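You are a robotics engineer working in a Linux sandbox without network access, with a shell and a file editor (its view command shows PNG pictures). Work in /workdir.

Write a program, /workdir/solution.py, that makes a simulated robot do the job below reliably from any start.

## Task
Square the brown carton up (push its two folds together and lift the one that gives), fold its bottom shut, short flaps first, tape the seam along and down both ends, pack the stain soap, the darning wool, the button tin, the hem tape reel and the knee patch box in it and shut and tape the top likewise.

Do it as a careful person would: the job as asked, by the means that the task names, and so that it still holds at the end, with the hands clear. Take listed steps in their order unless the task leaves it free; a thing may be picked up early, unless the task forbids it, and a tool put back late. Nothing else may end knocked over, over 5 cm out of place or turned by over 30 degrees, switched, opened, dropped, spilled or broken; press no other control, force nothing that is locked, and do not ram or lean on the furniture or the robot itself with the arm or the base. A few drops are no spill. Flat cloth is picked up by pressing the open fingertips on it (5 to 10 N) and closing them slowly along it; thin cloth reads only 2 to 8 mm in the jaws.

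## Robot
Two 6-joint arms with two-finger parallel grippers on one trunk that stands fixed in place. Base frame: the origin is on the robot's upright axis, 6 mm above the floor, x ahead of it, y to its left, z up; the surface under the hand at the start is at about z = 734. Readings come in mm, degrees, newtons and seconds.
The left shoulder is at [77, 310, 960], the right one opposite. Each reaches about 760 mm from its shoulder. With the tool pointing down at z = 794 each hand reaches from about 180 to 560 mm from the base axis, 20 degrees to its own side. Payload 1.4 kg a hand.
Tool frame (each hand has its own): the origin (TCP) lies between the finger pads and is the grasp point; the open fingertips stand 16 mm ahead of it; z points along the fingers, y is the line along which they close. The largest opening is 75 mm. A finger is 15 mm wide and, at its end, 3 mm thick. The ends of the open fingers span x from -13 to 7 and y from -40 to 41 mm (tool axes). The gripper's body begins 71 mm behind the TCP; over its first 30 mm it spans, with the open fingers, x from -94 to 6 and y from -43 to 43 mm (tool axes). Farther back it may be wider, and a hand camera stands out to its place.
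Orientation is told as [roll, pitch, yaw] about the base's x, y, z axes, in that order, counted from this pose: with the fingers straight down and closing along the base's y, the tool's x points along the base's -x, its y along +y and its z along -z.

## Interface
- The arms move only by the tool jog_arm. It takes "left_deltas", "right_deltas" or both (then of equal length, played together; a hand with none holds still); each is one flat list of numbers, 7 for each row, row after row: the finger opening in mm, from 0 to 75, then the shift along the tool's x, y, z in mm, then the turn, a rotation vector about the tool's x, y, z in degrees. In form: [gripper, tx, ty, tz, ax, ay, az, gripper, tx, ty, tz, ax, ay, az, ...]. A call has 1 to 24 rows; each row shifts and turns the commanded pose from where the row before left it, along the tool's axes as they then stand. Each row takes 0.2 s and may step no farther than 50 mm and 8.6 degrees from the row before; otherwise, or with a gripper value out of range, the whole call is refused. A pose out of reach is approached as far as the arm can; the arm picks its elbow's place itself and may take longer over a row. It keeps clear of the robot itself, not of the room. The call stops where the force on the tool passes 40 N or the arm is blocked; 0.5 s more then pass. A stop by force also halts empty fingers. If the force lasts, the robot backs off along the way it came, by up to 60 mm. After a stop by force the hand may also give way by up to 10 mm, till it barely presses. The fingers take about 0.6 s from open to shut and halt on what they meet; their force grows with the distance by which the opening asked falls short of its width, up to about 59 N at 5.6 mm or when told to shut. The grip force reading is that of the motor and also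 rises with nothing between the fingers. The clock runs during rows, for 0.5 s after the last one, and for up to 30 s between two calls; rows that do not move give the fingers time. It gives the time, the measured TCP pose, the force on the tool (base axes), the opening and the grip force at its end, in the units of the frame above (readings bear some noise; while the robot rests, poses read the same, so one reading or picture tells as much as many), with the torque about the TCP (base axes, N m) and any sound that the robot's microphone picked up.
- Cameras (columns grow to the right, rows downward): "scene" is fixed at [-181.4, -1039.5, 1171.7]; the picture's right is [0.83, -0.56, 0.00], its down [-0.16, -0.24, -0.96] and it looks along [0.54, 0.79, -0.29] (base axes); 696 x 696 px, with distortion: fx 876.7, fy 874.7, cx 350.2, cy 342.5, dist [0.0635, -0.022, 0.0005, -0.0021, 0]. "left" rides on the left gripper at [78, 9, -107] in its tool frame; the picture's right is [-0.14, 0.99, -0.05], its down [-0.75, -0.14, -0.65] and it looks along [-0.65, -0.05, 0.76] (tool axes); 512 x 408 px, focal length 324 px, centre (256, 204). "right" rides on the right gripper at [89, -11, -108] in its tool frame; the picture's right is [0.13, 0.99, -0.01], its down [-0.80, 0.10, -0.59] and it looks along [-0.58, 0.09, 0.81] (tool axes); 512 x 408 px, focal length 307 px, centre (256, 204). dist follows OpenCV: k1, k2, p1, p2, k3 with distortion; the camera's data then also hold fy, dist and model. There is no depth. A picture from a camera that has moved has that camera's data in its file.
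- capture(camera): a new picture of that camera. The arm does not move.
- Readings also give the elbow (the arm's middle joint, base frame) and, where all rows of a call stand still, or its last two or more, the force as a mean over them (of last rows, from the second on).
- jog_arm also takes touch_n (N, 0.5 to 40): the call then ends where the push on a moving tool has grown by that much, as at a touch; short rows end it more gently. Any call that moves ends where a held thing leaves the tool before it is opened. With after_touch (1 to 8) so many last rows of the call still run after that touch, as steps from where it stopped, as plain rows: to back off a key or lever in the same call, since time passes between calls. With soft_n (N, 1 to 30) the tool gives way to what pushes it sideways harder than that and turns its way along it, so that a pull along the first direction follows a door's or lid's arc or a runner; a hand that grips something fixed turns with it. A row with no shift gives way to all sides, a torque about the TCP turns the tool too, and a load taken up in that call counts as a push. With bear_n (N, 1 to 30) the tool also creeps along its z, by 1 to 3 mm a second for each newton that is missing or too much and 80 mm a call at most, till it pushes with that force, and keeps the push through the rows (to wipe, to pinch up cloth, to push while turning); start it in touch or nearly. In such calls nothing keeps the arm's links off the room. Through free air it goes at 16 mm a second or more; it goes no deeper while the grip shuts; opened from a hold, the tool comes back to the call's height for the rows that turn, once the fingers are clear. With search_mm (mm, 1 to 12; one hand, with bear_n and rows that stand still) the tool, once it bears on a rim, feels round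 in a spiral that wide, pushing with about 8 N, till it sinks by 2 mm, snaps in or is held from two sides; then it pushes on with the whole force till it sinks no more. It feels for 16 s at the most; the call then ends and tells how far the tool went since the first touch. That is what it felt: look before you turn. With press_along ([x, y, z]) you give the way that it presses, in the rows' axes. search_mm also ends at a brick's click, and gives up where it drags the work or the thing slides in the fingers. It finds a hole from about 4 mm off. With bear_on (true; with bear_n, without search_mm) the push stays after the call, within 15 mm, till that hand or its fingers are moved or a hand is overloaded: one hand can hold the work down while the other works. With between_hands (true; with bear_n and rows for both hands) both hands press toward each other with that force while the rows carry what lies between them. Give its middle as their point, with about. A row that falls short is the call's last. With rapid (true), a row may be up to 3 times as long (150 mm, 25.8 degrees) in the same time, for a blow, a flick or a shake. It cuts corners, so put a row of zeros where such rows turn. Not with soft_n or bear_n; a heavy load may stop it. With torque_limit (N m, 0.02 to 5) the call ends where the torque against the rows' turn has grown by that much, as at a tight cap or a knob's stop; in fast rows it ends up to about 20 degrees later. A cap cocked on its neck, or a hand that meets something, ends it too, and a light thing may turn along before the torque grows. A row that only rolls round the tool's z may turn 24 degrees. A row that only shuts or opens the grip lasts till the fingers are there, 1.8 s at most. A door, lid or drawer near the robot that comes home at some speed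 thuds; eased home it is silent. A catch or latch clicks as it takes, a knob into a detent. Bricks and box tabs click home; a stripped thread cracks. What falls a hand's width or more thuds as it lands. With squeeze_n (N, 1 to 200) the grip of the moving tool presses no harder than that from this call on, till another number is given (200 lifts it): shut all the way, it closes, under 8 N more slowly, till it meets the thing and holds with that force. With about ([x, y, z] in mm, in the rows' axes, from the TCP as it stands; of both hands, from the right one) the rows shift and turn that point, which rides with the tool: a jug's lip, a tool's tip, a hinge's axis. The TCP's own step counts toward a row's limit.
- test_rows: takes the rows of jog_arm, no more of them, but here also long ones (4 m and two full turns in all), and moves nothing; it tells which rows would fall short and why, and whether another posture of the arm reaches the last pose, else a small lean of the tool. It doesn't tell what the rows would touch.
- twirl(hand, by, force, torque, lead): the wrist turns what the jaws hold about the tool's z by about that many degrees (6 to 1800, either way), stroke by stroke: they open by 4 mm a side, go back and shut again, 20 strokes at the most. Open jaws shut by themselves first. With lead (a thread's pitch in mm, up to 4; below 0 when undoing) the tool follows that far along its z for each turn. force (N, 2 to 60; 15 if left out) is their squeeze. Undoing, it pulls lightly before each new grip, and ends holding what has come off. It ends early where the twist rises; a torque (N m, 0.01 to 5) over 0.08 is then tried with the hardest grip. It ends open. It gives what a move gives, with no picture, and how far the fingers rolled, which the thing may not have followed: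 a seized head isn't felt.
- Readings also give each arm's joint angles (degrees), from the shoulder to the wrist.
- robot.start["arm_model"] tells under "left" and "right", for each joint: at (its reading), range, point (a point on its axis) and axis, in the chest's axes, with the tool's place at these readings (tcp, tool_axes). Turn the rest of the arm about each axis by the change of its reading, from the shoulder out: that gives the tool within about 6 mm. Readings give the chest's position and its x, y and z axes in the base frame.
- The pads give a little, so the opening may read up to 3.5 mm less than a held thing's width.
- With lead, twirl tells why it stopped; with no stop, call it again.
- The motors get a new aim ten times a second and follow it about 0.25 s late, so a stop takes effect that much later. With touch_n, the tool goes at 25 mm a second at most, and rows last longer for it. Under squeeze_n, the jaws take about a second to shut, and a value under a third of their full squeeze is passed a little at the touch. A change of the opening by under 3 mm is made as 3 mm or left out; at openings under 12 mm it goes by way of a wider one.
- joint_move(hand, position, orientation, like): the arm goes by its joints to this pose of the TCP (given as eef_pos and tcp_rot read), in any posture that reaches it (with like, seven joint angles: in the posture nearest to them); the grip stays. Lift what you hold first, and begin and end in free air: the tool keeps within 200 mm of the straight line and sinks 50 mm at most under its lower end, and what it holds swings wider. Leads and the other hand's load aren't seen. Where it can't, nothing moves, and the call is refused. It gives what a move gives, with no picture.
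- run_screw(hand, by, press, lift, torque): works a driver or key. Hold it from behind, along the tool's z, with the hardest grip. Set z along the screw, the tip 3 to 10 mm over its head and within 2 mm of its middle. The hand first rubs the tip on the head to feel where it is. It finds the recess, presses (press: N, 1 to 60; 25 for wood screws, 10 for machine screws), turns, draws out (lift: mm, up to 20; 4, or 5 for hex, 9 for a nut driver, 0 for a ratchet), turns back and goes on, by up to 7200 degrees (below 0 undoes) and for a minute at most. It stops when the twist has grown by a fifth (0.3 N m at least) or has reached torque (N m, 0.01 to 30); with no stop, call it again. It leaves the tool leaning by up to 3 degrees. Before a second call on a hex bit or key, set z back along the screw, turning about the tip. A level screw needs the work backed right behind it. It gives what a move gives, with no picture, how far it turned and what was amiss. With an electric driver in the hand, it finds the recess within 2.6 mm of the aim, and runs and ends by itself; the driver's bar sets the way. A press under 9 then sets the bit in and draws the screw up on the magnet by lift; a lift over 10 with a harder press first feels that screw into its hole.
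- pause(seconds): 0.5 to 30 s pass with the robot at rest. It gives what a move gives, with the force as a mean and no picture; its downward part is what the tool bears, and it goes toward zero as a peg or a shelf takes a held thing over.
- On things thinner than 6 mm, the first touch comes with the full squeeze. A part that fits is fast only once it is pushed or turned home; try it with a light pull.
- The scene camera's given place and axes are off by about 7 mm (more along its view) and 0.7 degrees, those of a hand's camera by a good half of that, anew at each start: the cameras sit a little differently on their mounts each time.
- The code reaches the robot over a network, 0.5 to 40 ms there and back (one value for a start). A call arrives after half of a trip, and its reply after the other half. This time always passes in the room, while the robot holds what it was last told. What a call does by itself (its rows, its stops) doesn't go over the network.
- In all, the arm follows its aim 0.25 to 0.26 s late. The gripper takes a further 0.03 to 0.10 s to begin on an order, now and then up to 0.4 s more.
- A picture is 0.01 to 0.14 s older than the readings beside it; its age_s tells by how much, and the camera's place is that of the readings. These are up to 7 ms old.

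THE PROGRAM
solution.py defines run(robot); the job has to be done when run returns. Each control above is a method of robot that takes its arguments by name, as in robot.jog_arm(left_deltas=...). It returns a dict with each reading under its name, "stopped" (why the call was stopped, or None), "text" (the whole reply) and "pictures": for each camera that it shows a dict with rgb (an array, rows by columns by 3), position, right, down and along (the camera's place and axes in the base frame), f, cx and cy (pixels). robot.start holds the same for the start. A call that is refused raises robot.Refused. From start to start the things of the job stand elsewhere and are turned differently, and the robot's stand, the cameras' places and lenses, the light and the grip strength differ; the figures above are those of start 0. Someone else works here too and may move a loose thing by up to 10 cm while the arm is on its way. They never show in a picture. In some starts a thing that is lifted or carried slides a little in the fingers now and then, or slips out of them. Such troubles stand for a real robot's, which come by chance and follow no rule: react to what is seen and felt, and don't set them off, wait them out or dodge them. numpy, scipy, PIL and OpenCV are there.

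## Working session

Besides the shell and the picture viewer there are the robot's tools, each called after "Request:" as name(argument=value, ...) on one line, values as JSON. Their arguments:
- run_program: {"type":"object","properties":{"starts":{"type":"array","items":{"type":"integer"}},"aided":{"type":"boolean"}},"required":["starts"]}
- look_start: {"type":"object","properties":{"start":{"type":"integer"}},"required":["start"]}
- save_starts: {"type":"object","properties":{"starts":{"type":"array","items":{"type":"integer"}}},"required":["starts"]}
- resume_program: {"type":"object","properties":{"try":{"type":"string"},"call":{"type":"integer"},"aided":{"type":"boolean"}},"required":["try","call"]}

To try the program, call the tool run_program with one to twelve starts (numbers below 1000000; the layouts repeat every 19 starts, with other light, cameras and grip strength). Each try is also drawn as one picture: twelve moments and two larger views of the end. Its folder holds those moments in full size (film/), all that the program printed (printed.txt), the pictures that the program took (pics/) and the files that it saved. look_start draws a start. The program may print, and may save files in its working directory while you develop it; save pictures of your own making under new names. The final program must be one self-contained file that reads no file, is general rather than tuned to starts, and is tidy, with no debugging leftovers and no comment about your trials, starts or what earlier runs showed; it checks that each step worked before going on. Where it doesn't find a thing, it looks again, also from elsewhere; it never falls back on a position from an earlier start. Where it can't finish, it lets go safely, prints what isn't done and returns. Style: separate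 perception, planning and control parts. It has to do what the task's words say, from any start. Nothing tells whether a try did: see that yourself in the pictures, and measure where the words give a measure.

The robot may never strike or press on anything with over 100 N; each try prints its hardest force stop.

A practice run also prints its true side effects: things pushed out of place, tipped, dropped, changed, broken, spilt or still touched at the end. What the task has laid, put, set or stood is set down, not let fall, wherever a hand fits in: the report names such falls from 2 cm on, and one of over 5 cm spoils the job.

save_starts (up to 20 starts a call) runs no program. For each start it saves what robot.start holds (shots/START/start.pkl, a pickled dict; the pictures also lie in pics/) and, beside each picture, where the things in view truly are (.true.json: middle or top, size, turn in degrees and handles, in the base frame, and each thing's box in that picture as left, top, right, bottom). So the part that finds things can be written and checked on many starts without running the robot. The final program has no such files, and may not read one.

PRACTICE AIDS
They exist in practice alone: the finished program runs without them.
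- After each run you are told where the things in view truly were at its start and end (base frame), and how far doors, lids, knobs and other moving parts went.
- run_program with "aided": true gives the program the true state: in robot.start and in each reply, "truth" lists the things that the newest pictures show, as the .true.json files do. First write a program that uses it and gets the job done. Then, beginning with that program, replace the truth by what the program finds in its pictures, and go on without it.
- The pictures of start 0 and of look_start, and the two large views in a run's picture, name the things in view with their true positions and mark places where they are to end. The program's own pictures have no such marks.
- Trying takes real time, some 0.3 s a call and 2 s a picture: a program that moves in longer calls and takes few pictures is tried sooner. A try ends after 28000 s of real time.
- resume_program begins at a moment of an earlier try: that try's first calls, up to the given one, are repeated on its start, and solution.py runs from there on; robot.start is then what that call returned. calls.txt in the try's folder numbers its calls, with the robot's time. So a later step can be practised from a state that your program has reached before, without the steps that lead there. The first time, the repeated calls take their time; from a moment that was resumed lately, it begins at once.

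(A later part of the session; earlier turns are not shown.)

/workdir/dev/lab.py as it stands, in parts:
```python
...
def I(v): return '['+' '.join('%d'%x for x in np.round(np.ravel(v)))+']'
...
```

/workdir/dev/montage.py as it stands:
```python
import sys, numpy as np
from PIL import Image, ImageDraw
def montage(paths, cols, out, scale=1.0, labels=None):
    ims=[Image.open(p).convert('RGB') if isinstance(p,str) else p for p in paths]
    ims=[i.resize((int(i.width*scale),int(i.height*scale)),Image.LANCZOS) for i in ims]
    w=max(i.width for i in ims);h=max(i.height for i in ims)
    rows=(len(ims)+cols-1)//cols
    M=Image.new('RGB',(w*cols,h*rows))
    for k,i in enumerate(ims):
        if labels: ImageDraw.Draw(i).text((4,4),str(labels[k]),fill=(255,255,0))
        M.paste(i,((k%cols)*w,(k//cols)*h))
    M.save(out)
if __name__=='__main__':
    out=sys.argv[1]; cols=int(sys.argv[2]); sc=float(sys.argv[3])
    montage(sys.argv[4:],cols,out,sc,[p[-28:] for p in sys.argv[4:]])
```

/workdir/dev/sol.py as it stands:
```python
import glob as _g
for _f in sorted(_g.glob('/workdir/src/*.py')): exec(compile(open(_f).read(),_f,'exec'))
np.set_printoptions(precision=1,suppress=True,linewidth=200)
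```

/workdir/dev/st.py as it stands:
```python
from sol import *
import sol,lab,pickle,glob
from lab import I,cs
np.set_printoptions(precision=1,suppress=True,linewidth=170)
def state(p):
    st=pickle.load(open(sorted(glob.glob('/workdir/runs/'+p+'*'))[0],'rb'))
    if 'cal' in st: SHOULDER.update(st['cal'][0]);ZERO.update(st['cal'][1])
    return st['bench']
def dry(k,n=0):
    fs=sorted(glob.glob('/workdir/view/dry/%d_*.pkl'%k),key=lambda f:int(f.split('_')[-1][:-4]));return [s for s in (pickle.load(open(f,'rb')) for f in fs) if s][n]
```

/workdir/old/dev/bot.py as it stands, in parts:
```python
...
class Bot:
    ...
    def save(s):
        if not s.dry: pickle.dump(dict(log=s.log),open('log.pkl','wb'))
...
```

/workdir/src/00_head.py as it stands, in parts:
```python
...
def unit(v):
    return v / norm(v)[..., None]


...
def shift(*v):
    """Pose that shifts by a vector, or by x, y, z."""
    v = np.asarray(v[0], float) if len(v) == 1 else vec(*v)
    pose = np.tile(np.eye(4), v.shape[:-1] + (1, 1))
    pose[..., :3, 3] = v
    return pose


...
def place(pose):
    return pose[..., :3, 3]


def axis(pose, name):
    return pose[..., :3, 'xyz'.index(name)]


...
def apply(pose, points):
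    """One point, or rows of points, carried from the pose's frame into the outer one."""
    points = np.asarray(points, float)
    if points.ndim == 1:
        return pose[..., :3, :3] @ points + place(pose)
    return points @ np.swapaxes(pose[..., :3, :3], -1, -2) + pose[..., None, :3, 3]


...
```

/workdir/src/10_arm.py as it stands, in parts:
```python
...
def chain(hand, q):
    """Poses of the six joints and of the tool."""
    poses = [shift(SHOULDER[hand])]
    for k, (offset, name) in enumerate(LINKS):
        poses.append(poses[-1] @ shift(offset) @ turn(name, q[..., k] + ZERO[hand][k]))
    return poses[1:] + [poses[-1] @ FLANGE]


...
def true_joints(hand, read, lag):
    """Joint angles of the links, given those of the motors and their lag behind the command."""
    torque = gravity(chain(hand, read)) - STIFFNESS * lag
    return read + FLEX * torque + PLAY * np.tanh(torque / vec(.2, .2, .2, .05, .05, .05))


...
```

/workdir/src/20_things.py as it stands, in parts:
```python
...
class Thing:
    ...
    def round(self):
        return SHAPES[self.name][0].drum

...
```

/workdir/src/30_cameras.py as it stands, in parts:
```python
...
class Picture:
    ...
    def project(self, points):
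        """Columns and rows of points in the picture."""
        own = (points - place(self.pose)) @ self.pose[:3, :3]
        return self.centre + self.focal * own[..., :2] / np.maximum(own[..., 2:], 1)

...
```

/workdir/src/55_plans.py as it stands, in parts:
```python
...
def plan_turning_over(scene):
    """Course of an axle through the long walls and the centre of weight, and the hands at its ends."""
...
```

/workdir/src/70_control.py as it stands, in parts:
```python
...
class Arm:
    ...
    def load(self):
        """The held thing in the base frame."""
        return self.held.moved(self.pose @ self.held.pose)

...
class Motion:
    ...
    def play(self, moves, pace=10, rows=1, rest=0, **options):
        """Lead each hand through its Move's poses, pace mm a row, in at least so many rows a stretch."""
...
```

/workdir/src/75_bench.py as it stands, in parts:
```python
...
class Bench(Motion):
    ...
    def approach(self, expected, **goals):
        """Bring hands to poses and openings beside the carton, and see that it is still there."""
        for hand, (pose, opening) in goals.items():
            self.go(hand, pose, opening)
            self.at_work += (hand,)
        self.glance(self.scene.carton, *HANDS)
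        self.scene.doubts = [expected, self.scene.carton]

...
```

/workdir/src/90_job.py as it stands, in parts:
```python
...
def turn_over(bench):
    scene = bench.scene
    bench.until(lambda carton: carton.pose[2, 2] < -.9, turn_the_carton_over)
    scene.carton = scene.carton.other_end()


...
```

View /workdir/view/a.png

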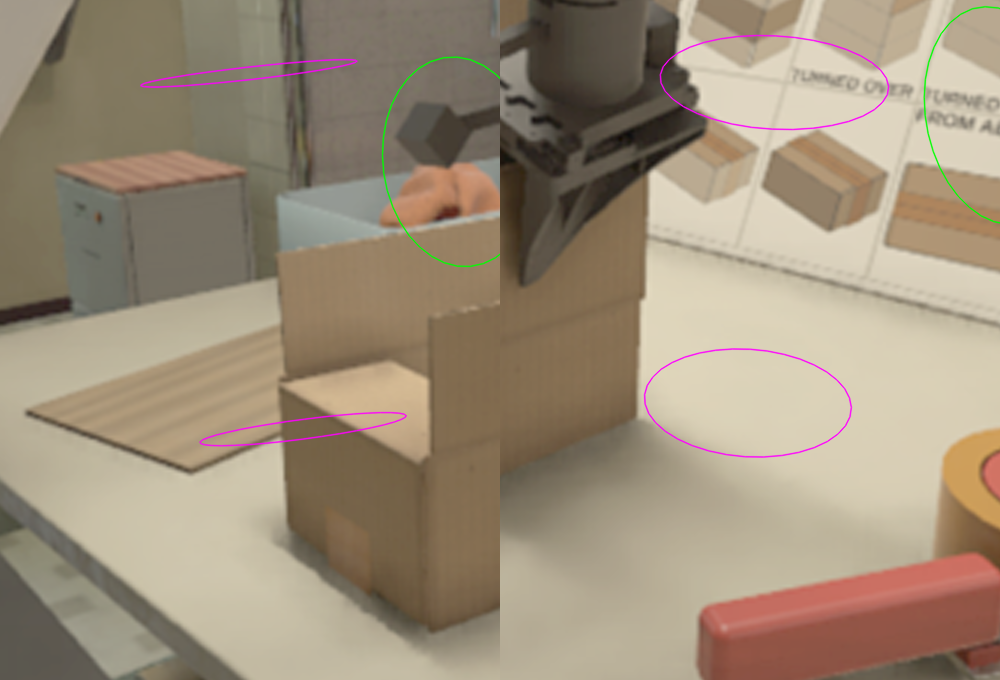

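```bash
cd /workdir && cat > dev/x7.py <<'E'
from st import *
from PIL import Image
out=[];C=[]
for run in('067_start26','067_start30','067_start28'):
  B=state(run+'/s_03');L=np.loadtxt('/workdir/runs/%s/lag.txt'%run)
  for p in sorted(glob.glob('/workdir/runs/%s/d_*'%run))[2:]:
    n=int(p.split('/d_')[1][:4])
    for v in pickle.load(open(p,'rb'))[0][0]:
        o=OTHER[v.hand];l=L[(L[:,0]<=n)&(L[:,1]==(o=='right'))][-1];P=chain(o,true_joints(o,l[4:10],l[10:16]));m=apply(P[4],(0,0,60));u=v.project(m);d=apply(inv(v.pose),m)[2]
        if 80<d<500 and 30<u[0]<480 and 30<u[1]<300: C.append((abs(unit(m-place(v.pose))@axis(P[4],'z')),d,n,v,P))
C.sort(key=lambda c:c[0]+c[1]/600);print([(round(c[0],2),int(c[1]),c[2]) for c in C])
for _,d,n,v,P in C[:6:2]:
    s=3;im=cv2.resize(np.uint8(255*(v.rgb/255)**.5),None,fx=s,fy=s,interpolation=cv2.INTER_CUBIC);a=np.arange(0,361,10)
    for pts,c in [(apply(P[4],vec(30*cos(a),30*sin(a),z)),(0,255,0)) for z in(80,)]+[(apply(P[6],vec(-44+29*cos(a),29*sin(a),z)),(255,0,255)) for z in(-100,-195)]:
        cv2.polylines(im,[np.int32((v.project(pts)+.33)*s*8)],False,c,1,cv2.LINE_AA,3)
    im=np.pad(im,((250,250),(250,250),(0,0)));x,y=np.int32(v.project(apply(P[4],(0,0,40)))*s);out.append(im[y:y+500,x:x+500][::-1,::-1])
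Image.fromarray(np.hstack(out)).save('/workdir/view/a.png')
E
dev/py dev/x7.py
```

```text
[(np.float64(0.1), 282, 834), (np.float64(0.11), 314, 346), (np.float64(0.23), 240, 660), (np.float64(0.14), 308, 353), (np.float64(0.12), 333, 359), (np.float64(0.18), 437, 377), (np.float64(0.17), 443, 409), (np.float64(0.17), 452, 440), (np.float64(0.18), 455, 376), (np.float64(0.52), 476, 213)]
```

View /workdir/view/a.png

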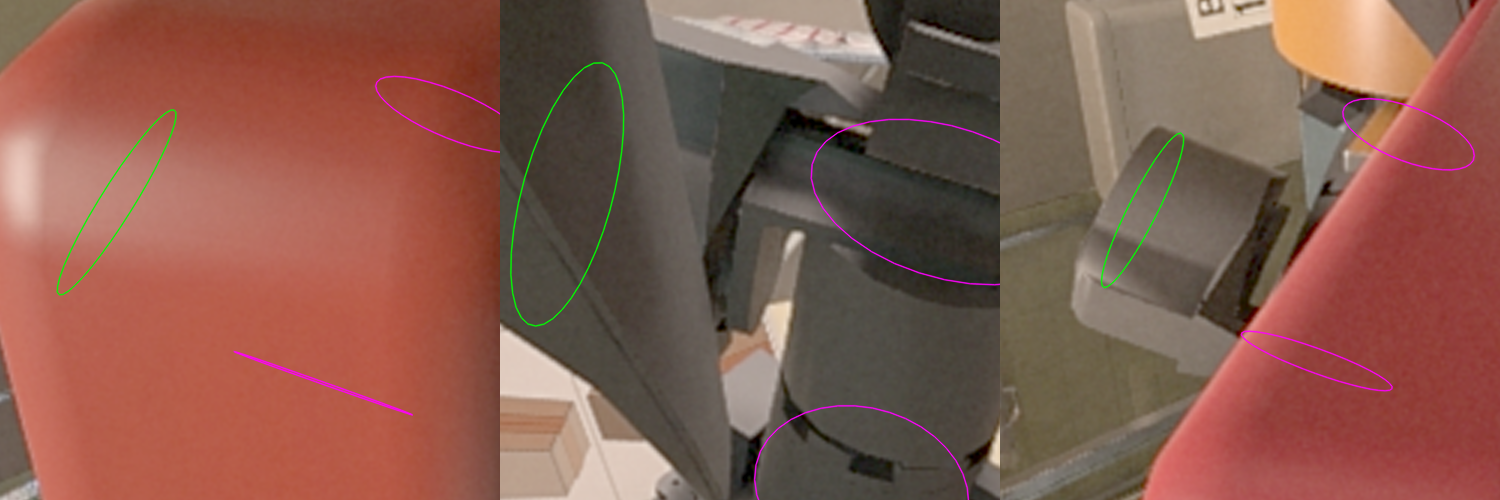

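```bash
cd /workdir && f(){ echo "--- $1"; dev/seg 067 $1 $2 $3 150 | grep -v "park:\|^      true [TF]\|still_there True\|^!!" | sed 's/C\[.*u\[[-0-9 ]*\]/C/' | cut -c1-110; }; f 27 465 476; f 29 589 596; f 30 553 562; f 26 570 578
```

```text
--- 27
466 take:7 R[369 214 756] m[-1 -1 1] F[0 1 -3] g68
467 take:8 R[368 214 756] m[-1 -1 2] F[0 0 -2] g68
468 take:11 R[370 216 756] m[-3 -3 1] F[1 3 -6] g53
469 take:18 R[370 214 757] m[-2 -1 4] F[0 1 -2] g52 held[-5 -2 4]
470 take:18 R[368 212 763] m[0 1 3] F[0 1 -3] g52 held[-6 -2 3]
471 take:19 R[374 218 847] m[-7 -4 -15] F[1 2 -4] g52 held[-9 -1 3]
472 == find_held [369 222 844] y-46 (0.1s) 
      true [362 219 852] y-46 was [371 220 849] y-46
  # 475 ['heard: thud', 'stopped in row 5 (right hand): the held thing left the tool; the commanded pose is no
476 go:44 C R[450 -186 970] m[0 0 0] F[0 0 -1] g21 held[-49 32 -186]
MARK 476 button tin sim 1012 real 1305
--- 29
589 go:44 R[463 161 821] m[6 3 2] F[-1 -2 4] g69
591 take:7 R[465 163 756] m[4 4 -8] F[-1 -2 4] g69
592 take:8 R[468 166 757] m[1 0 -9] F[0 -1 2] g69
593 take:11 R[471 169 756] m[-2 -3 -8] F[-2 -3 5] g55
594 take:18 R[471 170 756] m[-2 -3 -4] F[-3 -4 6] g55 held[4 1 4]
  # 595 ['stopped in row 2 (right hand): the held thing left the tool; the commanded pose is now the measured 
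596 take:18 R[470 170 758] m[0 0 0] F[0 -1 1] g53 held[4 -1 3]
--- 30
553 take:7 R[450 133 759] m[6 3 -2] F[-1 -2 5] g69
554 take:8 R[450 133 759] m[6 2 -2] F[1 -1 3] g69
555 take:11 R[455 137 757] m[2 -1 0] F[-2 -3 7] g55
556 take:18 R[455 138 758] m[1 -2 3] F[-2 -3 7] g55 held[5 -1 3]
557 take:18 R[455 135 760] m[2 1 6] F[-2 -3 8] g52 held[4 1 1]
558 take:19 R[455 132 833] m[1 3 -1] F[0 0 1] g52 held[1 2 3]
559 == find_held None (0.1s) 
      true [454 136 842] y-61 was [452 133 839] y-61
  # 561 ['heard: thud', 'stopped in row 7 (right hand): the held thing left the tool; the commanded pose is no
562 go:44 C R[455 -201 1003] m[0 0 0] F[0 -1 1] g12 held[29 -3 -190]
MARK 562 knee patch box sim 1205 real 1534
--- 26
MARK 570 knee patch box sim 1222 real 1549
571 go:44 L[528 179 907] m[-11 -4 -1] F[0 -1 -1] g75
572 == find_thing [569 154 754] y73 (0.3s) 
      true [573 153 759] y73
573 go:44 L[580 158 829] m[-12 -8 -4] F[5 -1 -16] g63
575 take:7 L[583 157 755] m[-15 -6 -5] F[5 0 -21] g63
576 take:8 L[578 150 752] m[-10 0 -3] F[3 -1 -21] g63
577 back_off:61 L[582 150 752] m[-14 0 -2] F[5 0 -20] g63
578 back_off:65 L[582 150 822] m[-17 1 -12] F[5 0 -19] g63
MARK 578 knee patch box sim 1237 real 1563
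```

```bash
cd /workdir && dev/py - <<'E'
from st import *
L=np.loadtxt('/workdir/runs/067_start26/lag.txt');np.set_printoptions(precision=2)
for l in L[(L[:,0]>=531)&(L[:,0]<=540)&(L[:,1]==1)]: print(int(l[0]),l[4:10],'lag',l[10:16],'slack',l[16:22],l[22:25].round(1))
for r,n in(('26','0528'),('27','04[45]'),('29','058'),('30','054')): print(state('067_start%s/s_%s'%(r,n))['arms']['right'].sag)
E
dev/seg 067 26 544 556 | grep take | cut -c1-100; dev/seg 067 27 340 362 150 | grep -v "^      true [TF]\|still_there True" | sed 's/C\[.*u\[[-0-9 ]*\]/C/' | cut -c1-110
```

```text
532 [ 57.4  54.7 -34.6  70.4  -1.7 -82.7] lag [-0.28  2.45 -2.26  1.46  0.71 -0.74] slack [-0.45  1.95 -1.04  1.05  1.02 -0.85] [0. 0. 0.]
534 [ 57.4  60.  -27.2  58.   -1.6 -82.9] lag [-0.31  2.51 -0.23 -1.12  0.62 -0.56] slack [-0.45  1.97  1.01 -1.05  1.02 -0.85] [0. 0. 0.]
535 [ 57.2  60.4 -27.2  57.3  -1.7 -82.9] lag [-0.31  2.14 -0.31 -1.37  0.12 -0.7 ] slack [-0.45  1.96  1.01 -1.05  1.02 -0.85] [ 0.7  0.3 -0.4]
536 [ 57.2  60.4 -26.7  57.1  -1.5 -83. ] lag [-0.11  2.1  -0.72 -0.22  0.52 -0.46] slack [-0.45  1.96  1.01 -1.05  1.02 -0.85] [0. 0. 0.]
537 [ 57.2  60.3 -26.7  57.4  -1.5 -83. ] lag [-0.11  0.38 -1.69  2.31  0.41 -0.46] slack [-0.45  0.7   0.33  0.88  1.02 -0.85] [0. 0. 0.]
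538 [ 57.2  60.2 -26.8  58.9  -1.5 -83. ] lag [-0.11 -1.28 -2.66  1.65  0.3  -0.46] slack [-0.45 -0.52 -0.42  1.05  1.02 -0.85] [0. 0. 0.]
540 [ 57.3  54.9 -32.   66.4  -1.7 -83.1] lag [-0.09  0.08 -0.08  0.11  0.01 -0.01] slack [0. 0. 0. 0. 0. 0.] [0. 0. 0.]
[ 0.36  0.02 -0.2  -0.04 -0.36  0.3 ]
[ 0.02 -0.78  0.46 -0.12  0.07 -0.02]
[ 0.28 -0.13  0.26 -0.56 -0.09  0.49]
[ 0.45 -0.24  0.12 -0.17 -0.13  0.7 ]
549 take:7 R[355 98 748] m[4 -1 3] F[0 0 -2] g68
550 take:8 R[355 97 746] m[5 0 5] F[1 0 -1] g68
551 take:11 R[355 97 744] m[5 0 6] F[0 0 -1] g49
552 take:18 R[355 98 745] m[5 -1 10] F[0 -1 0] g49 held[3 1 3]
553 take:18 R[353 95 747] m[6 2 12] F[0 0 0] g49 held[4 1 4]
554 take:19 R[358 100 826] m[2 -3 0] F[0 0 -2] g49 held[2 1 3]
340 roll_alo:63 R[345 -146 976] m[0 -3 2] F[-3 -3 7] g22 held[1 -5 2]
341 draw_the:104 L[467 -73 922] m[15 -16 33] F[1 -1 -2] g0
342 back_off:61 L[468 -72 921] m[0 -1 0] F[0 0 0] g0
343 back_off:65 L[449 -45 972] m[0 -1 0] F[0 0 0] g0
344 back_off:61 R[258 -131 1134] m[-5 -2 0] F[-6 -10 5] g22 held[1 -4 2]
345 == find_held None (0.2s) 
      true [296 -152 1119] y3 was [295 -148 1117] y1
347 go:44 R[527 -472 822] m[1 0 1] F[1 0 5] g22 held[11 0 2]
348 lay_down:25 R[523 -472 774] m[5 0 4] F[2 0 5] g22 held[12 0 3]
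349 lay_down:27 R[539 -479 751] m[-12 7 -8] F[0 1 5] g22 held[11 0 3]
350 lay_down:29 R[540 -481 747] m[-12 9 -5] F[-1 1 -2] g22 held[12 1 4]
351 lay_down:32 R[528 -475 823] m[0 3 -1] F[1 1 4] g22 held[10 0 2]
!! Setback: the tape gun met something on its way down.
352 == find_held None (0.3s) 
      true [572 -453 841] y6 was [563 -454 839] y6
353 go:44 R[526 -474 823] m[2 3 0] F[1 1 4] g22 held[10 0 1]
354 lay_down:25 R[524 -473 774] m[4 1 4] F[1 1 6] g22 held[12 -1 4]
355 lay_down:27 R[538 -478 750] m[-10 6 -7] F[0 1 5] g22 held[11 -2 3]
356 lay_down:29 R[538 -480 748] m[-11 8 -5] F[-1 1 -2] g22 held[11 0 4]
357 lay_down:35 R[538 -481 748] m[-10 9 -1] F[-2 2 3] g22 held[11 1 3]
358 lay_down:37 R[530 -477 745] m[-3 5 3] F[0 1 2] g55
359 lay_down:38 R[528 -476 823] m[0 4 -1] F[0 1 1] g55
360 go:44 L[300 76 1083] m[1 -2 2] F[-1 0 1] g75
362 go:44 R[291 -232 1058] m[-4 1 2] F[-4 1 3] g75
```

```bash
cd /workdir && for s in 26 27 28 29 30 33; do echo "-- $s $(dev/sum 067 $s | grep -o 'off\[.*\]')"; awk '/MARK.*tape_the/{on=1} /MARK.*step/{on=0} on' runs/067_start$s/log.txt | grep -B0 -A0 "find_held\|take:19\|lay_down:25\|roll_alo" | grep -v '^--' | awk '/roll_alo/{n++; if(n%10!=1) next} {print}' | sed 's/C\[.*u\[[-0-9 ]*\]//; s/R\[.*g\([0-9]*\) /g\1 /; s/== find_held \[.*/FOUND/; s/== find_held None.*/NONE/; s/roll_alo:63/r/; s/held//; s/^[0-9]* //' | tr -s ' ' | tr '\n' ';'; echo; done; dev/seg 067 28 371 400 150 | grep -v "^      true [TF]\|still_there True\| go:" | cut -c1-170 | sed 's/u\[[-0-9 ]*\]//; s/turn_the//'
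```

```text
-- 26 off[-5 0 -4]
take:19 g22 [4 1 5];FOUND;r g22 [2 3 3];r g22 [1 4 2];r g22 [1 3 -1];r g22 [2 3 -4];FOUND;lay_down:25 g22 [11 0 2];take:19 g22 [3 1 4];FOUND;r g22 [4 2 2];r g22 [4 3 -1];r g22 [7 1 -3];FOUND;lay_down:25 g22 [9 0 4];
-- 27 off[-4 0 -4]
take:19 g22 [6 0 5];NONE;r g22 [1 1 7];r g22 [-1 2 6];r g22 [-1 -2 8];r g22 [1 -5 3];NONE;lay_down:25 g22 [12 0 3];NONE;lay_down:25 g22 [12 -1 4];
-- 28 off[-3 0 -6]
take:19 g22 [2 1 6];FOUND;r g22 [1 3 5];r g22 [2 2 5];r g22 [3 0 4];r g22 [3 2 2];NONE;lay_down:25 g22 [6 3 6];
-- 29 
take:19 g22 [2 1 5];NONE;r g22 [-2 0 8];r g22 [-3 -1 5];r g22 [-4 1 0];r g22 [-3 2 -2];FOUND;lay_down:25 g22 [7 3 4];take:19 g22 [3 0 6];FOUND;r g22 [-1 1 9];r g22 [-2 2 4];r g22 [0 1 1];FOUND;lay_down:25 g22 [8 2 4];
-- 30 off[-3 1 -5]
take:19 g22 [0 2 5];FOUND;r g22 [0 2 3];r g22 [0 1 0];r g22 [0 3 -6];r g22 [2 4 -7];FOUND;lay_down:25 g22 [10 0 -4];FOUND;lay_down:25 g22 [4 1 2];take:19 g22 [2 1 5];FOUND;r g22 [1 1 4];FOUND;lay_down:25 g22 [14 1 3];
-- 33 off[-3 -2 -3]
take:19 g22 [2 3 2];FOUND;r g22 [5 3 -1];r g22 [4 3 -2];r g22 [6 3 -1];r g22 [7 3 -5];FOUND;lay_down:25 g22 [7 1 0];
371 == find_carton C[459 -145 872] y-180 t1 sq88  (0.4s) 
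      true C[461 -146 875] y-180 t0 sq88 
MARK 371 step sim 795 real 1018
MARK 371 _carton_over sim 795 real 1018
378 :218 C[461 -145 875] y0 t0 sq88  L[460 -66 860] m[-2 2 -2] F[-1 0 0] g0 R[460 -225 858] m[-1 0 0] F[0 1 -1] g0
379 :219 L[459 -68 859] m[0 4 -1] F[-1 -5 1] g0 R[460 -223 857] m[-1 -2 1] F[-2 7 1] g0
380 :221 C[460 -144 875] y-1 t0 sq88  L[459 -67 888] m[0 3 -4] F[0 -6 1] g0 R[460 -222 886] m[0 -3 -1] F[-1 6 1] g0
381 :221 L[459 -67 917] m[-1 3 -6] F[0 -6 0] g0 R[460 -222 914] m[-1 -3 -3] F[0 7 0] g0
382 :221 L[449 -87 955] m[10 23 -17] F[-2 1 2] g0 R[455 -199 947] m[5 -26 -10] F[-1 -1 0] g0
383 :221 L[444 -98 950] m[15 29 -17] F[0 2 1] g0 R[455 -212 944] m[-1 -18 -10] F[-1 3 -2] g0
384 :221 L[450 -97 944] m[10 24 -15] F[0 -1 0] g0 R[448 -217 938] m[0 -17 -9] F[-1 2 -2] g0
385 :221 L[451 -101 937] m[10 24 -12] F[0 -1 0] g0 R[443 -223 933] m[0 -15 -8] F[-1 2 -2] g0
386 :221 L[451 -104 933] m[11 23 -12] F[0 -1 -1] g0 R[437 -229 928] m[1 -12 -7] F[1 3 -2] g0
387 :221 L[452 -108 928] m[10 21 -11] F[0 -2 -1] g0 R[430 -234 922] m[2 -11 -5] F[1 3 -2] g0
388 :221 C[460 -145 875] y-1 t0 sq88  L[451 -111 923] m[12 20 -10] F[0 -2 -1] g0 R[426 -238 920] m[1 -10 -8] F[2 3 -2] g0
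389 :221 C[460 -147 875] y-1 t0 sq88  L[452 -114 923] m[11 23 -37] F[0 -2 -5] g0 R[426 -239 893] m[1 -10 -6] F[2 3 -2] g0
390 :221 C[461 -152 875] y-1 t0 sq88  l[0 -4 0 3] L[451 -118 925] m[12 26 -64] F[0 -2 -9] g0 R[427 -240 866] m[0 -8 -5] F[4 4 -2
391 :221 C[462 -157 874] y-1 t0 sq88  l[0 -4 0 4] L[451 -121 925] m[12 30 -90] F[0 -3 -13] g0 R[429 -241 845] m[-2 -8 -10] F[2 4
392 :222 C[465 -162 874] y179 t0 sq88  l[0 5 0 -4] L[453 -124 925] m[10 32 -116] F[2 -4 -18] g0 R[428 -244 812] m[-1 -5 -3] F[0 
393 :223 L[455 -124 926] m[8 32 -117] F[3 -1 -20] g0 R[428 -248 803] m[-1 0 6] F[-1 2 -2] g0
394 :224 L[456 -123 925] m[7 31 -116] F[4 3 -18] g0 R[429 -254 803] m[-2 5 6] F[-1 2 0] g0
395 :225 C[465 -140 879] y-1 t3 sq88  L[456 -98 926] m[12 31 -117] F[4 4 -17] g0 R[423 -276 809] m[-2 3 0] F[-1 2 0] g0
396 back_off:61 C[465 -147 875] y-1 t0 sq88  L[452 -97 926] m[4 -1 0] F[2 -2 2] g0
397 back_off:65 C[466 -147 875] y-1 t0 sq88  L[471 -49 954] m[-4 2 2] F[-1 1 -1] g0
398 back_off:61 R[421 -275 809] m[0 3 0] F[1 2 0] g0Traceback (most recent call last):
  File "/workdir/dev/sum", line 19, in <module>
    e=N(s)[:10]-N(tr)[:10];e[3]=(e[3]+180)%360-180
      ~~~~~~~~~^~~~~~~~~~~
ValueError: operands could not be broadcast together with shapes (0,) (10,) 
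```

```bash
cd /workdir && for s in 26 27 29 30 33; do echo $s; grep turn_the runs/067_start$s/log.txt | grep -v MARK | sed -n '2,4p;8p;14p' | sed 's/u\[[-0-9 ]*\]//; s/turn_the//; s/ l\[[-0-9 ]*\]//; s/ sq.. //'| cut -c1-140; done; echo 28; dev/seg 067 28 403 470 | grep "turn_the:2\(19\|21\)" | sed -n '1,4p;14,17p' | sed 's/u\[[-0-9 ]*\]//; s/turn_the//; s/ l\[[-0-9 ]*\]//; s/ sq.. //'| cut -c1-140; dev/seg 067 28 330 372 | grep "#"; dev/py dev/ov.py 1 3 067_start28/d_0371 067_start28/d_0377
```

```text
26
367 :219 C[448 -190 868] y-5 t0 L[447 -113 850] m[4 2 -1] F[0 -7 0] g0 R[437 -269 850] m[2 -3 -1] F[1 6 1] g0
368 :221 C[450 -190 886] y-4 t3 L[450 -112 872] m[1 1 5] F[0 -6 1] g0 R[438 -268 877] m[1 -4 0] F[1 6 1] g0
369 :221 C[450 -189 915] y-4 t3 L[450 -112 903] m[1 1 3] F[-1 -6 1] g0 R[438 -267 905] m[1 -4 0] F[1 6 0] g0
373 :221 C[455 -178 916] y-125 t88 L[461 -100 923] m[-4 -1 -2] F[-2 -7 0] g0 R[431 -257 921] m[2 -4 0] F[3 6 0] g0
379 :221 C[449 -166 823] y-9 t178 L[461 -89 828] m[2 -2 2] F[-1 -8 0] g0 R[426 -246 834] m[1 -2 -4] F[3 7 -2] g0
27
371 :219 L[440 -69 846] m[2 2 2] F[0 -6 1] g0 R[448 -222 849] m[0 -5 0] F[0 5 1] g0
372 :221 C[449 -145 886] y4 t1 L[440 -68 868] m[2 2 7] F[0 -6 1] g0 R[449 -221 879] m[0 -7 -4] F[0 5 0] g0
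373 :221 C[450 -145 916] y4 t2 L[440 -68 902] m[2 2 -1] F[0 -7 1] g0 R[450 -221 902] m[-2 -6 -1] F[-1 5 1] g0
377 :221 C[459 -156 912] y164 t88 L[454 -77 912] m[-2 -1 3] F[-1 -7 2] g0 R[439 -234 918] m[-1 -5 -3] F[-1 5 -1] g0
383 :221 C[451 -168 811] y-8 t177 L[460 -91 824] m[3 0 1] F[-1 -7 0] g0 R[424 -245 828] m[3 -3 -3] F[-1 6 -1] g0
29
367 :219 L[432 -82 847] m[3 2 -1] F[1 -7 0] g0 R[444 -236 848] m[3 -4 -2] F[0 6 0] g0
368 :221 C[446 -158 887] y3 t6 L[436 -81 876] m[-1 1 -2] F[0 -6 1] g0 R[445 -236 873] m[2 -4 0] F[0 6 1] g0
369 :221 C[446 -158 916] y3 t7 L[436 -81 908] m[-1 1 -6] F[0 -6 0] g0 R[446 -236 901] m[1 -5 0] F[0 6 1] g0
373 :221 C[451 -161 913] y-125 t87 L[454 -84 919] m[-5 -1 -2] F[-1 -7 1] g0 R[432 -242 918] m[6 -4 -1] F[3 8 -2] g0
379 :221 C[448 -166 817] y-8 t176 L[460 -91 827] m[4 -1 0] F[0 -8 1] g0 R[425 -251 832] m[1 2 -5] F[7 10 -3] g0
30
378 :219 C[456 -194 874] y-3 t0 L[453 -115 857] m[2 2 -2] F[-1 -6 0] g0 R[448 -272 855] m[1 -2 0] F[1 7 0] g0
379 :221 C[455 -193 895] y-4 t3 L[454 -113 882] m[0 0 2] F[-1 -6 1] g0 R[446 -271 883] m[3 -3 1] F[1 7 1] g0
380 :221 C[454 -192 923] y-3 t3 L[454 -113 911] m[0 0 1] F[-1 -6 1] g0 R[448 -271 911] m[1 -3 0] F[1 6 1] g0
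384 :221 C[457 -180 925] y-133 t88 L[463 -102 928] m[-4 0 -1] F[-1 -7 0] g0 R[433 -258 924] m[5 -3 3] F[3 7 0] g0
390 :221 C[451 -166 828] y-7 t178 L[457 -87 836] m[6 -4 1] F[0 -9 0] g0 R[427 -247 842] m[0 -1 -6] F[3 7 -2] g0
33
371 :219 C[457 -211 865] y-5 t0 L[456 -132 853] m[2 3 -5] F[0 -7 0] g0 R[450 -290 849] m[-2 0 -2] F[-1 7 0] g0
372 :221 C[457 -208 880] y176 t1 L[457 -129 869] m[1 0 7] F[0 -6 1] g0 R[450 -288 878] m[-2 -2 -3] F[-2 6 1] g0
373 :221 C[457 -208 911] y-4 t2 L[456 -128 901] m[2 -1 1] F[-1 -6 1] g0 R[451 -287 905] m[-3 -2 -3] F[-2 6 1] g0
377 :221 C[459 -206 918] y-146 t87 L[466 -128 919] m[-5 -1 -1] F[-2 -7 0] g0 R[437 -286 919] m[1 -2 -1] F[-2 7 0] g0
383 :221 C[453 -207 822] y-9 t176 L[460 -129 826] m[3 0 1] F[-1 -8 1] g0 R[426 -287 832] m[1 1 -4] F[-1 9 -1] g0
28
411 :219 L[467 -68 857] m[-2 3 -1] F[-1 -6 1] g0 R[464 -224 856] m[-1 -2 0] F[-1 6 1] g0
412 :221 C[466 -145 875] y-2 t0 L[465 -68 888] m[1 3 -5] F[-1 -6 2] g0 R[462 -223 884] m[0 -3 -1] F[-1 6 1] g0
413 :221 C[465 -145 875] y-2 t0 L[467 -69 912] m[-1 3 -2] F[-1 -5 1] g0 R[463 -223 912] m[0 -3 -2] F[-1 6 1] g0
414 :221 C[465 -143 875] y-2 t0 L[451 -96 957] m[14 30 -19] F[-4 6 4] g0 R[458 -202 949] m[5 -24 -11] F[0 0 0] g0
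442 :219 L[481 -65 856] m[-1 3 -2] F[-1 -6 0] g0 R[475 -220 854] m[-1 -2 0] F[-1 7 0] g0
443 :221 C[478 -142 875] y-3 t0 L[480 -65 883] m[0 4 -1] F[-1 -6 1] g0 R[477 -220 888] m[-3 -2 -6] F[-1 7 0] g0
444 :221 C[477 -141 875] y-3 t0 L[480 -65 909] m[0 3 0] F[-1 -5 2] g0 R[472 -219 909] m[2 -4 1] F[0 7 0] g0
445 :221 C[477 -134 875] y-3 t0 L[464 -92 957] m[16 31 -20] F[-4 4 3] g0 R[469 -195 950] m[5 -28 -12] F[-1 -1 1] g0
  # 331 ['heard: rip']
  # 334 ['heard: rip']
  # 337 ['heard: rip']
  # 338 ['heard: rip, rip']
  # 339 ['heard: rip']
  # 340 ['heard: rip']
  # 341 ['heard: rip']
  # 342 ['heard: rip']
  # 343 ['heard: rip']
  # 348 ['heard: rip']
  # 351 ['heard: rip']
  # 352 ['heard: snap']
```

View /workdir/view/a.png

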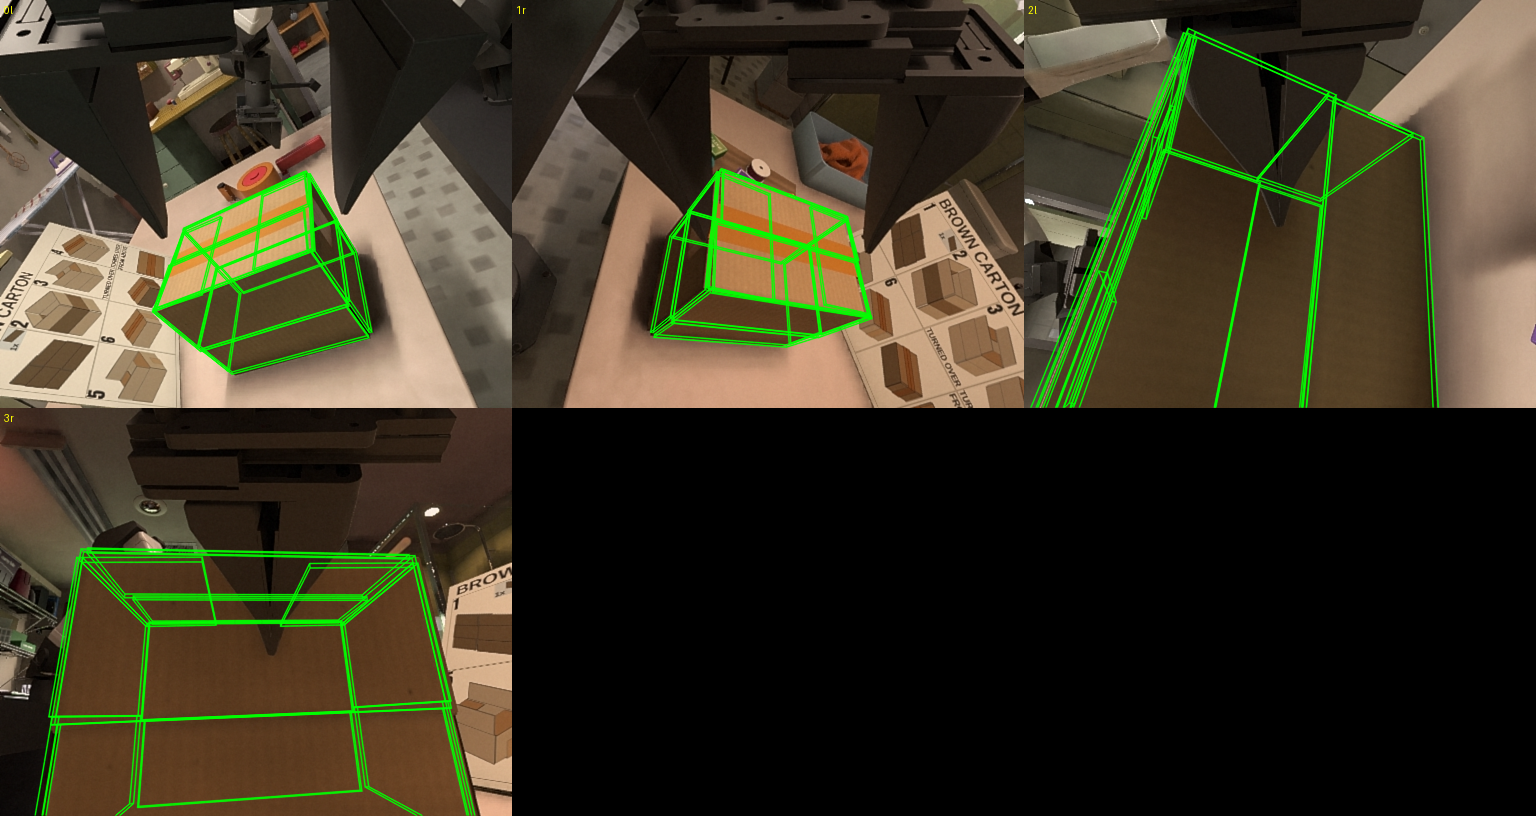

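```bash
cd /workdir && cat > dev/h1.py <<'E'
course, tools, upturned = plan_turning_over(b.scene)
for h in HANDS: P(h,np.round((inv(course[0])@tools[h](0))[:3,:3].T,2).tolist())
b.approach(upturned, **{hand: (tools[hand](0, 25), 0) for hand in reversed(HANDS)})
across = axis(course[0], 'y')
def hold(up,sq,lift=0,off=0,g=0,**t):
    b.play({h: Move(shift(0,0,up)@tools[h](0, off),g, push=lift * Z - s * sq * across) for h, s in zip(HANDS, (1, -1))}, **t)
    P('   ',I(spy.r['left_wrist_force']),I(spy.r['right_wrist_force']),'%.1f'%spy.r['left_finger_force'])
for sq,g,pace in((7.5,0,3),(10,0,7),(7.5,14,7)):
    P('TEST',sq,g,pace)
    hold(0,1,g=g,pace=6);hold(0,sq,g=g,rows=5);hold(25,sq,.5,g=g,pace=pace);hold(0,sq,-1,g=g,pace=7);hold(0,0,g=g,rows=4);hold(0,0,off=15,g=g)
raise Stop
E
dev/use "real='all',first='h1.py',resume='067_start28'"
```

```text
(no output)
```

Request:
resume_program(try="067_start28", call=371, aided=true)

```text
start 28: the program ran to its end; ended at 810 s after 7 calls; force stops 0; side effects: parcel is still touched; parcel back is still touched; picture: runs/068_start28/film.png
truly, at the start (base frame, mm): stain soap middle [585.0, 63.0, 768.0], turned -68.0 degrees; brown carton inside top [444.0, -167.0, 827.0], turned -89.0 degrees; darning wool middle [485.0, 57.0, 774.0], turned 61.0 degrees; button tin middle [385.0, 93.0, 768.0], turned 161.0 degrees; hem tape reel middle [525.0, 137.0, 768.0], turned 171.0 degrees; knee patch box middle [403.0, 161.0, 765.0], turned 139.0 degrees; brown carton left bottom flap middle [403.0, -133.0, 757.0], turned to 0.0 degrees (shut 90.0, open 0.0); brown carton front bottom flap middle [399.0, -168.0, 750.0], turned to 0.0 degrees (shut 90.0, open 0.0); brown carton back bottom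 flap middle [403.0, -318.0, 759.0], turned to 0.0 degrees (shut 90.0, open 0.0); brown carton left wall middle [488.0, -131.0, 757.0], turned to 2.0 degrees (shut 90.0, open 0.0); brown carton right bottom flap middle [407.0, -353.0, 753.0], turned to -0.0 degrees (shut 90.0, open 0.0); brown carton back wall middle [492.0, -316.0, 759.0], turned to 178.0 degrees (shut 90.0, open 0.0); brown carton right wall middle [492.0, -351.0, 753.0], turned to 2.0 degrees (shut 90.0, open 0.0); brown carton left top flap middle [572.0, -129.0, 757.0], turned to 0.0 degrees (shut 90.0, open 0.0); brown carton front top flap middle [577.0, -164.0, 750.0], turned to 0.0 degrees (shut 90.0, open 0.0); brown carton back top flap middle [580.0, -314.0, 759.0], turned to 0.0 degrees (shut 90.0, open 0.0)
truly, at the end (base frame, mm): brown carton middle [463.0, -68.0, 875.0], turned -180.0 degrees; stain soap middle [585.0, 63.0, 768.0], turned -68.0 degrees; brown carton inside top [464.0, -145.0, 919.0], turned -180.0 degrees; darning wool middle [485.0, 57.0, 774.0], turned 61.0 degrees; brown carton back wall middle [458.0, -222.0, 875.0], turned to 92.3 degrees (shut 90.0, open 0.0); brown carton back top flap middle [458.0, -221.0, 786.0], turned to 1.2 degrees (shut 90.0, open 0.0); brown carton front bottom flap middle [463.0, -107.0, 925.0], turned to 90.3 degrees (shut 90.0, open 0.0); brown carton front top flap middle [463.0, -70.0, 786.0], turned to 1.6 degrees (shut 90.0, open 0.0); brown carton back bottom flap middle [458.0, -184.0, 925.0], turned to 90.3 degrees (shut 90.0, open 0.0); brown carton left bottom flap middle [534.0, -144.0, 921.0], turned to 90.4 degrees (shut 90.0, open 0.0); brown carton right bottom flap middle [387.0, -147.0, 921.0], turned to 90.1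 degrees (shut 90.0, open 0.0); brown carton left wall middle [572.0, -145.0, 875.0], turned to 87.7 degrees (shut 90.0, open 0.0); brown carton right wall middle [349.0, -146.0, 875.0], turned to 87.7 degrees (shut 90.0, open 0.0); brown carton right top flap middle [349.0, -146.0, 790.0], turned to -0.0 degrees (shut 90.0, open 0.0); brown carton left top flap middle [572.0, -145.0, 790.0], turned to -0.0 degrees (shut 90.0, open 0.0); goods board middle [491.0, 101.0, 751.0], turned -102.0 degrees
truly, parts that move: brown carton left bottom flap turns from 90 (shut) to 0 (open) degrees: 0 at the start, -0.1 to 151.2 on the way, 90.4 at the end; brown carton front bottom flap turns from 90 (shut) to 0 (open) degrees: 0 at the start, -5 to 90.4 on the way, 90.3 at the end; brown carton back bottom flap turns from 90 (shut) to 0 (open) degrees: 0 at the start, -16.1 to 90.3 on the way, 90.3 at the end; brown carton left wall turns from 90 (shut) to 0 (open) degrees: 2 at the start, 2 to 135 on the way, 87.7 at the end; brown carton right bottom flap turns from 90 (shut) to 0 (open) degrees: -0 at the start, -0 to 149.8 on the way, 90.1 at the end; brown carton back wall turns from 90 (shut) to 0 (open) degrees: 178 at the start, 45 to 178 on the way, 92.3 at the end; brown carton right wall turns from 90 (shut) to 0 (open) degrees: 2 at the start, 2 to 135 on the way, 87.7 at the end; brown carton left top flap turns from 90 (shut) to 0 (open) degrees: 0 at the start, 0 to 0 on the way, -0 at the end
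Traceback (most recent call last):
  File "/workdir/dev/lab.py", line 137, in run
    if first: exec(open('/workdir/dev/'+first).read() if first.endswith('.py') else first,dict(vars(sol),b=bench,bench=bench,Stop=Stop,P=P,spy=spy,mark=mark))
              ~~~~^^^^^^^^^^^^^^^^^^^^^^^^^^^^^^^^^^^^^^^^^^^^^^^^^^^^^^^^^^^^^^^^^^^^^^^^^^^^^^^^^^^^^^^^^^^^^^^^^^^^^^^^^^^^^^^^^^^^^^^^^^^^^^^^^^^^^^^^^^^^
  File "<string>", line 10, in <module>
  File "<string>", line 7, in hold
NameError: name 'I' is not defined
```

```bash
cd /workdir && dev/last | sed 's/u\[[-0-9 ]*\]//; s/<module>//; s/ l\[[-0-9 ]*\]//; s/ sq.. //' | awk '/TEST/{n=0} {n++} n<2||(n>=4&&n<=7)||NR<4'
```

```text
resumed /workdir/runs/067_start28/s_0371.pkl 0.5064495102246682
left [[0.94, 0.27, -0.2], [0.3, -0.39, 0.87], [0.16, -0.88, -0.44]]
right [[-0.21, -0.33, -0.92], [-0.97, 0.2, 0.15], [0.13, 0.92, -0.36]]
TEST 7.5 0 3
  File "/workdir/dev/lab.py", line 137, in run
    if first: exec(open('/workdir/dev/'+first).read() if first.endswith('.py') else first,dict(vars(sol),b=bench,bench=bench,Stop=Stop,P=P,s
              ~~~~^^^^^^^^^^^^^^^^^^^^^^^^^^^^^^^^^^^^^^^^^^^^^^^^^^^^^^^^^^^^^^^^^^^^^^^^^^^^^^^^^^^^^^^^^^^^^^^^^^^^^^^^^^^^^^^^^^^^^^^^^^
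  File "<string>", line 10, in 
```

```bash
cd /workdir && sed -i 's/spy=spy,mark=mark/spy=spy,mark=mark,I=I/' dev/lab.py
```

```text
(no output)
```

Request:
resume_program(try="067_start28", call=371, aided=true)

```text
start 28: the program ran to its end; ended at 833 s after 24 calls; force stops 0; side effects: none; picture: runs/069_start28/film.png
truly, at the start (base frame, mm): stain soap middle [585.0, 63.0, 768.0], turned -68.0 degrees; brown carton inside top [444.0, -167.0, 827.0], turned -89.0 degrees; darning wool middle [485.0, 57.0, 774.0], turned 61.0 degrees; button tin middle [385.0, 93.0, 768.0], turned 161.0 degrees; hem tape reel middle [525.0, 137.0, 768.0], turned 171.0 degrees; knee patch box middle [403.0, 161.0, 765.0], turned 139.0 degrees; brown carton left bottom flap middle [403.0, -133.0, 757.0], turned to 0.0 degrees (shut 90.0, open 0.0); brown carton front bottom flap middle [399.0, -168.0, 750.0], turned to 0.0 degrees (shut 90.0, open 0.0); brown carton back bottom flap middle [403.0, -318.0, 759.0], turned to 0.0 degrees (shut 90.0, open 0.0); brown carton left wall middle [488.0, -131.0, 757.0], turned to 2.0 degrees (shut 90.0, open 0.0); brown carton right bottom flap middle [407.0, -353.0, 753.0], turned to -0.0 degrees (shut 90.0, open 0.0); brown carton back wall middle [492.0, -316.0, 759.0], turned to 178.0 degrees (shut 90.0, open 0.0); brown carton right wall middle [492.0, -351.0, 753.0], turned to 2.0 degrees (shut 90.0, open 0.0); brown carton left top flap middle [572.0, -129.0, 757.0], turned to 0.0 degrees (shut 90.0, open 0.0); brown carton front top flap middle [577.0, -164.0, 750.0], turned to 0.0 degrees (shut 90.0, open 0.0); brown carton back top flap middle [580.0, -314.0, 759.0], turned to 0.0 degrees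 (shut 90.0, open 0.0)
truly, at the end (base frame, mm): brown carton middle [471.0, -68.0, 875.0], turned 172.0 degrees; stain soap middle [585.0, 63.0, 768.0], turned -68.0 degrees; darning wool middle [485.0, 57.0, 774.0], turned 61.0 degrees; brown carton back wall middle [444.0, -219.0, 875.0], turned to 92.3 degrees (shut 90.0, open 0.0); brown carton front bottom flap middle [466.0, -105.0, 925.0], turned to 90.3 degrees (shut 90.0, open 0.0); brown carton back top flap middle [444.0, -218.0, 786.0], turned to 1.0 degrees (shut 90.0, open 0.0); brown carton front top flap middle [471.0, -68.0, 786.0], turned to 1.0 degrees (shut 90.0, open 0.0); brown carton back bottom flap middle [449.0, -181.0, 925.0], turned to 90.3 degrees (shut 90.0, open 0.0); brown carton left bottom flap middle [531.0, -152.0, 921.0], turned to 90.3 degrees (shut 90.0, open 0.0); brown carton left wall middle [568.0, -158.0, 875.0], turned to 87.7 degrees (shut 90.0, open 0.0); brown carton right wall middle [347.0, -128.0, 875.0], turned to 87.7 degrees (shut 90.0, open 0.0); brown carton left top flap middle [568.0, -158.0, 790.0], turned to -0.0 degrees (shut 90.0, open 0.0); brown carton right top flap middle [347.0, -128.0, 790.0], turned to -0.0 degrees (shut 90.0, open 0.0); goods board middle [491.0, 101.0, 751.0], turned -102.0 degrees; red tape gun middle [504.0, -561.0, 777.0], turned 9.0 degrees; carton leaflet middle [820.0, -195.0, 881.0], turned -71.0 degrees
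truly, parts that move: brown carton left bottom flap turns from 90 (shut) to 0 (open) degrees: 0 at the start, 0 to 90.4 on the way, 90.3 at the end; brown carton front bottom flap turns from 90 (shut) to 0 (open) degrees: 0 at the start, 0 to 90.3 on the way, 90.3 at the end; brown carton back bottom flap turns from 90 (shut) to 0 (open) degrees: 0 at the start, 0 to 90.3 on the way, 90.3 at the end; brown carton left wall turns from 90 (shut) to 0 (open) degrees: 2 at the start, 2 to 87.7 on the way, 87.7 at the end; brown carton right bottom flap turns from 90 (shut) to 0 (open) degrees: -0 at the start, -0 to 90.1 on the way, 90 at the end; brown carton back wall turns from 90 (shut) to 0 (open) degrees: 178 at the start, 92.3 to 178 on the way, 92.3 at the end; brown carton right wall turns from 90 (shut) to 0 (open) degrees: 2 at the start, 2 to 87.7 on the way, 87.7 at the end; brown carton left top flap turns from 90 (shut) to 0 (open) degrees: 0 at the start, 0 to 0 on the way, -0 at the end
```

```bash
cd /workdir && dev/last | sed 's/u\[[-0-9 ]*\]//; s/<module>//; s/ l\[[-0-9 ]*\]//; s/ sq.. //' | awk '/TEST/{n=0} {n++} n<2||(n>=4&&n<=7)'
```

```text
resumed /workdir/runs/067_start28/s_0371.pkl 0.39999999999998676
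TEST 7.5 0 3
379 :10 L[461 -68 860] m[-2 3 -2] F[-1 -6 1] g0 R[460 -223 857] m[0 -2 1] F[-1 7 1] g0
    [-3 9 3] [4 -9 -2] 43.4
380 :10 C[460 -144 875] y-1 t0 L[459 -67 888] m[-1 3 -5] F[-1 -6 1] g0 R[459 -222 885] m[1 -3 -2] F[-1 6 1] g0
    [0 9 -4] [-1 -6 -4] 43.3
TEST 10 0 7
385 :10 L[460 -68 860] m[-1 4 -2] F[-2 -7 1] g0 R[460 -223 861] m[0 -2 -3] F[-1 9 0] g0
    [-3 11 1] [0 -8 -1] 42.8
386 :10 C[460 -144 875] y-2 t0 L[460 -68 889] m[-1 4 -6] F[-1 -8 2] g0 R[461 -222 885] m[-1 -3 -2] F[-1 9 0] g0
    [0 10 -3] [0 -9 -3] 43.0
TEST 7.5 14 7
391 :10 C[459 -145 875] y-5 t0 L[462 -65 859] m[-3 1 -1] F[-2 -6 1] g14 R[459 -224 858] m[1 -1 0] F[-2 7 1] g14
    [-2 10 1] [4 -11 -2] 0.1
392 :10 C[457 -144 875] y-7 t0 L[466 -65 889] m[-7 1 -6] F[-3 -5 2] g14 R[455 -223 887] m[4 -2 -4] F[0 7 0] g14
    [1 8 -3] [-1 -7 -3] 0.0
```

```bash
cd /workdir && dev/py - <<'E'
from st import *
import re
for s in (26,27,28,29,30,33):
    L=open('/workdir/runs/067_start%d/log.txt'%s).read()
    for n in re.findall(r'MARK (\d+) turn_the',L):
        B=state('067_start%d/s_%04d'%(s,int(n)));course,tools,up=plan_turning_over(B['scene'])
        print(s,n,*[h[0]+''.join(I(100*(inv(course[k])@tools[h](k))[1,:2]*(1 if h=='left' else -1)) for k in(0,6,9)) for h in HANDS])
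E
sed -n '/take:19/,/lay_down/p' runs/067_start28/log.txt | grep -c . ; grep "stand_th\|slide_th" runs/067_start28/log.txt | cut -c1-130
```

```text
26 359 l[9 -12][12 9][-9 12] r[37 -22][-21 -37][-37 21]
27 363 l[10 -12][12 10][-10 12] r[31 -26][-25 -31][-31 25]
28 371 l[27 -39][39 27][-26 39] r[33 -20][-20 -33][-33 20]
28 403 l[30 -38][38 30][-30 39] r[33 -17][-17 -33][-34 17]
28 435 l[34 -35][36 34][-34 36] r[33 -15][-15 -33][-33 14]
29 359 l[12 -17][17 12][-12 17] r[45 -24][-23 -46][-46 23]
30 371 l[15 -9][9 15][-15 9] r[45 -21][-20 -45][-45 20]
33 363 l[11 -17][17 10][-10 17] r[30 -29][-29 -31][-31 29]
62
MARK 125 stand_the_carton_up sim 266 real 297
130 stand_th:104 C[502 -222 827] y-87 t90 sq84 u[1 -1 0 1] R[409 -227 911] m[2 1 3] F[4 1 -2] g60
134 stand_th:106 C[429 -195 875] y-86 t0 sq86 u[1 9 0 1] R[497 -189 972] m[-1 1 -14] F[0 1 -3] g3
136 stand_th:109 R[501 -190 1013] m[-1 1 1] F[0 0 0] g40
MARK 218 slide_the_carton sim 468 real 556
222 slide_th:115 C[422 -193 875] y92 t0 sq87 u[91 0 93 -2] R[336 -188 972] m[2 -2 0] F[0 0 1] g39
225 slide_th:117 C[458 -143 878] y178 t2 sq87 u[90 -1 90 -4] R[470 -60 970] m[1 -2 2] F[0 0 0] g3
227 slide_th:119 R[472 -57 1008] m[-2 -1 -1] F[0 0 0] g40
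```

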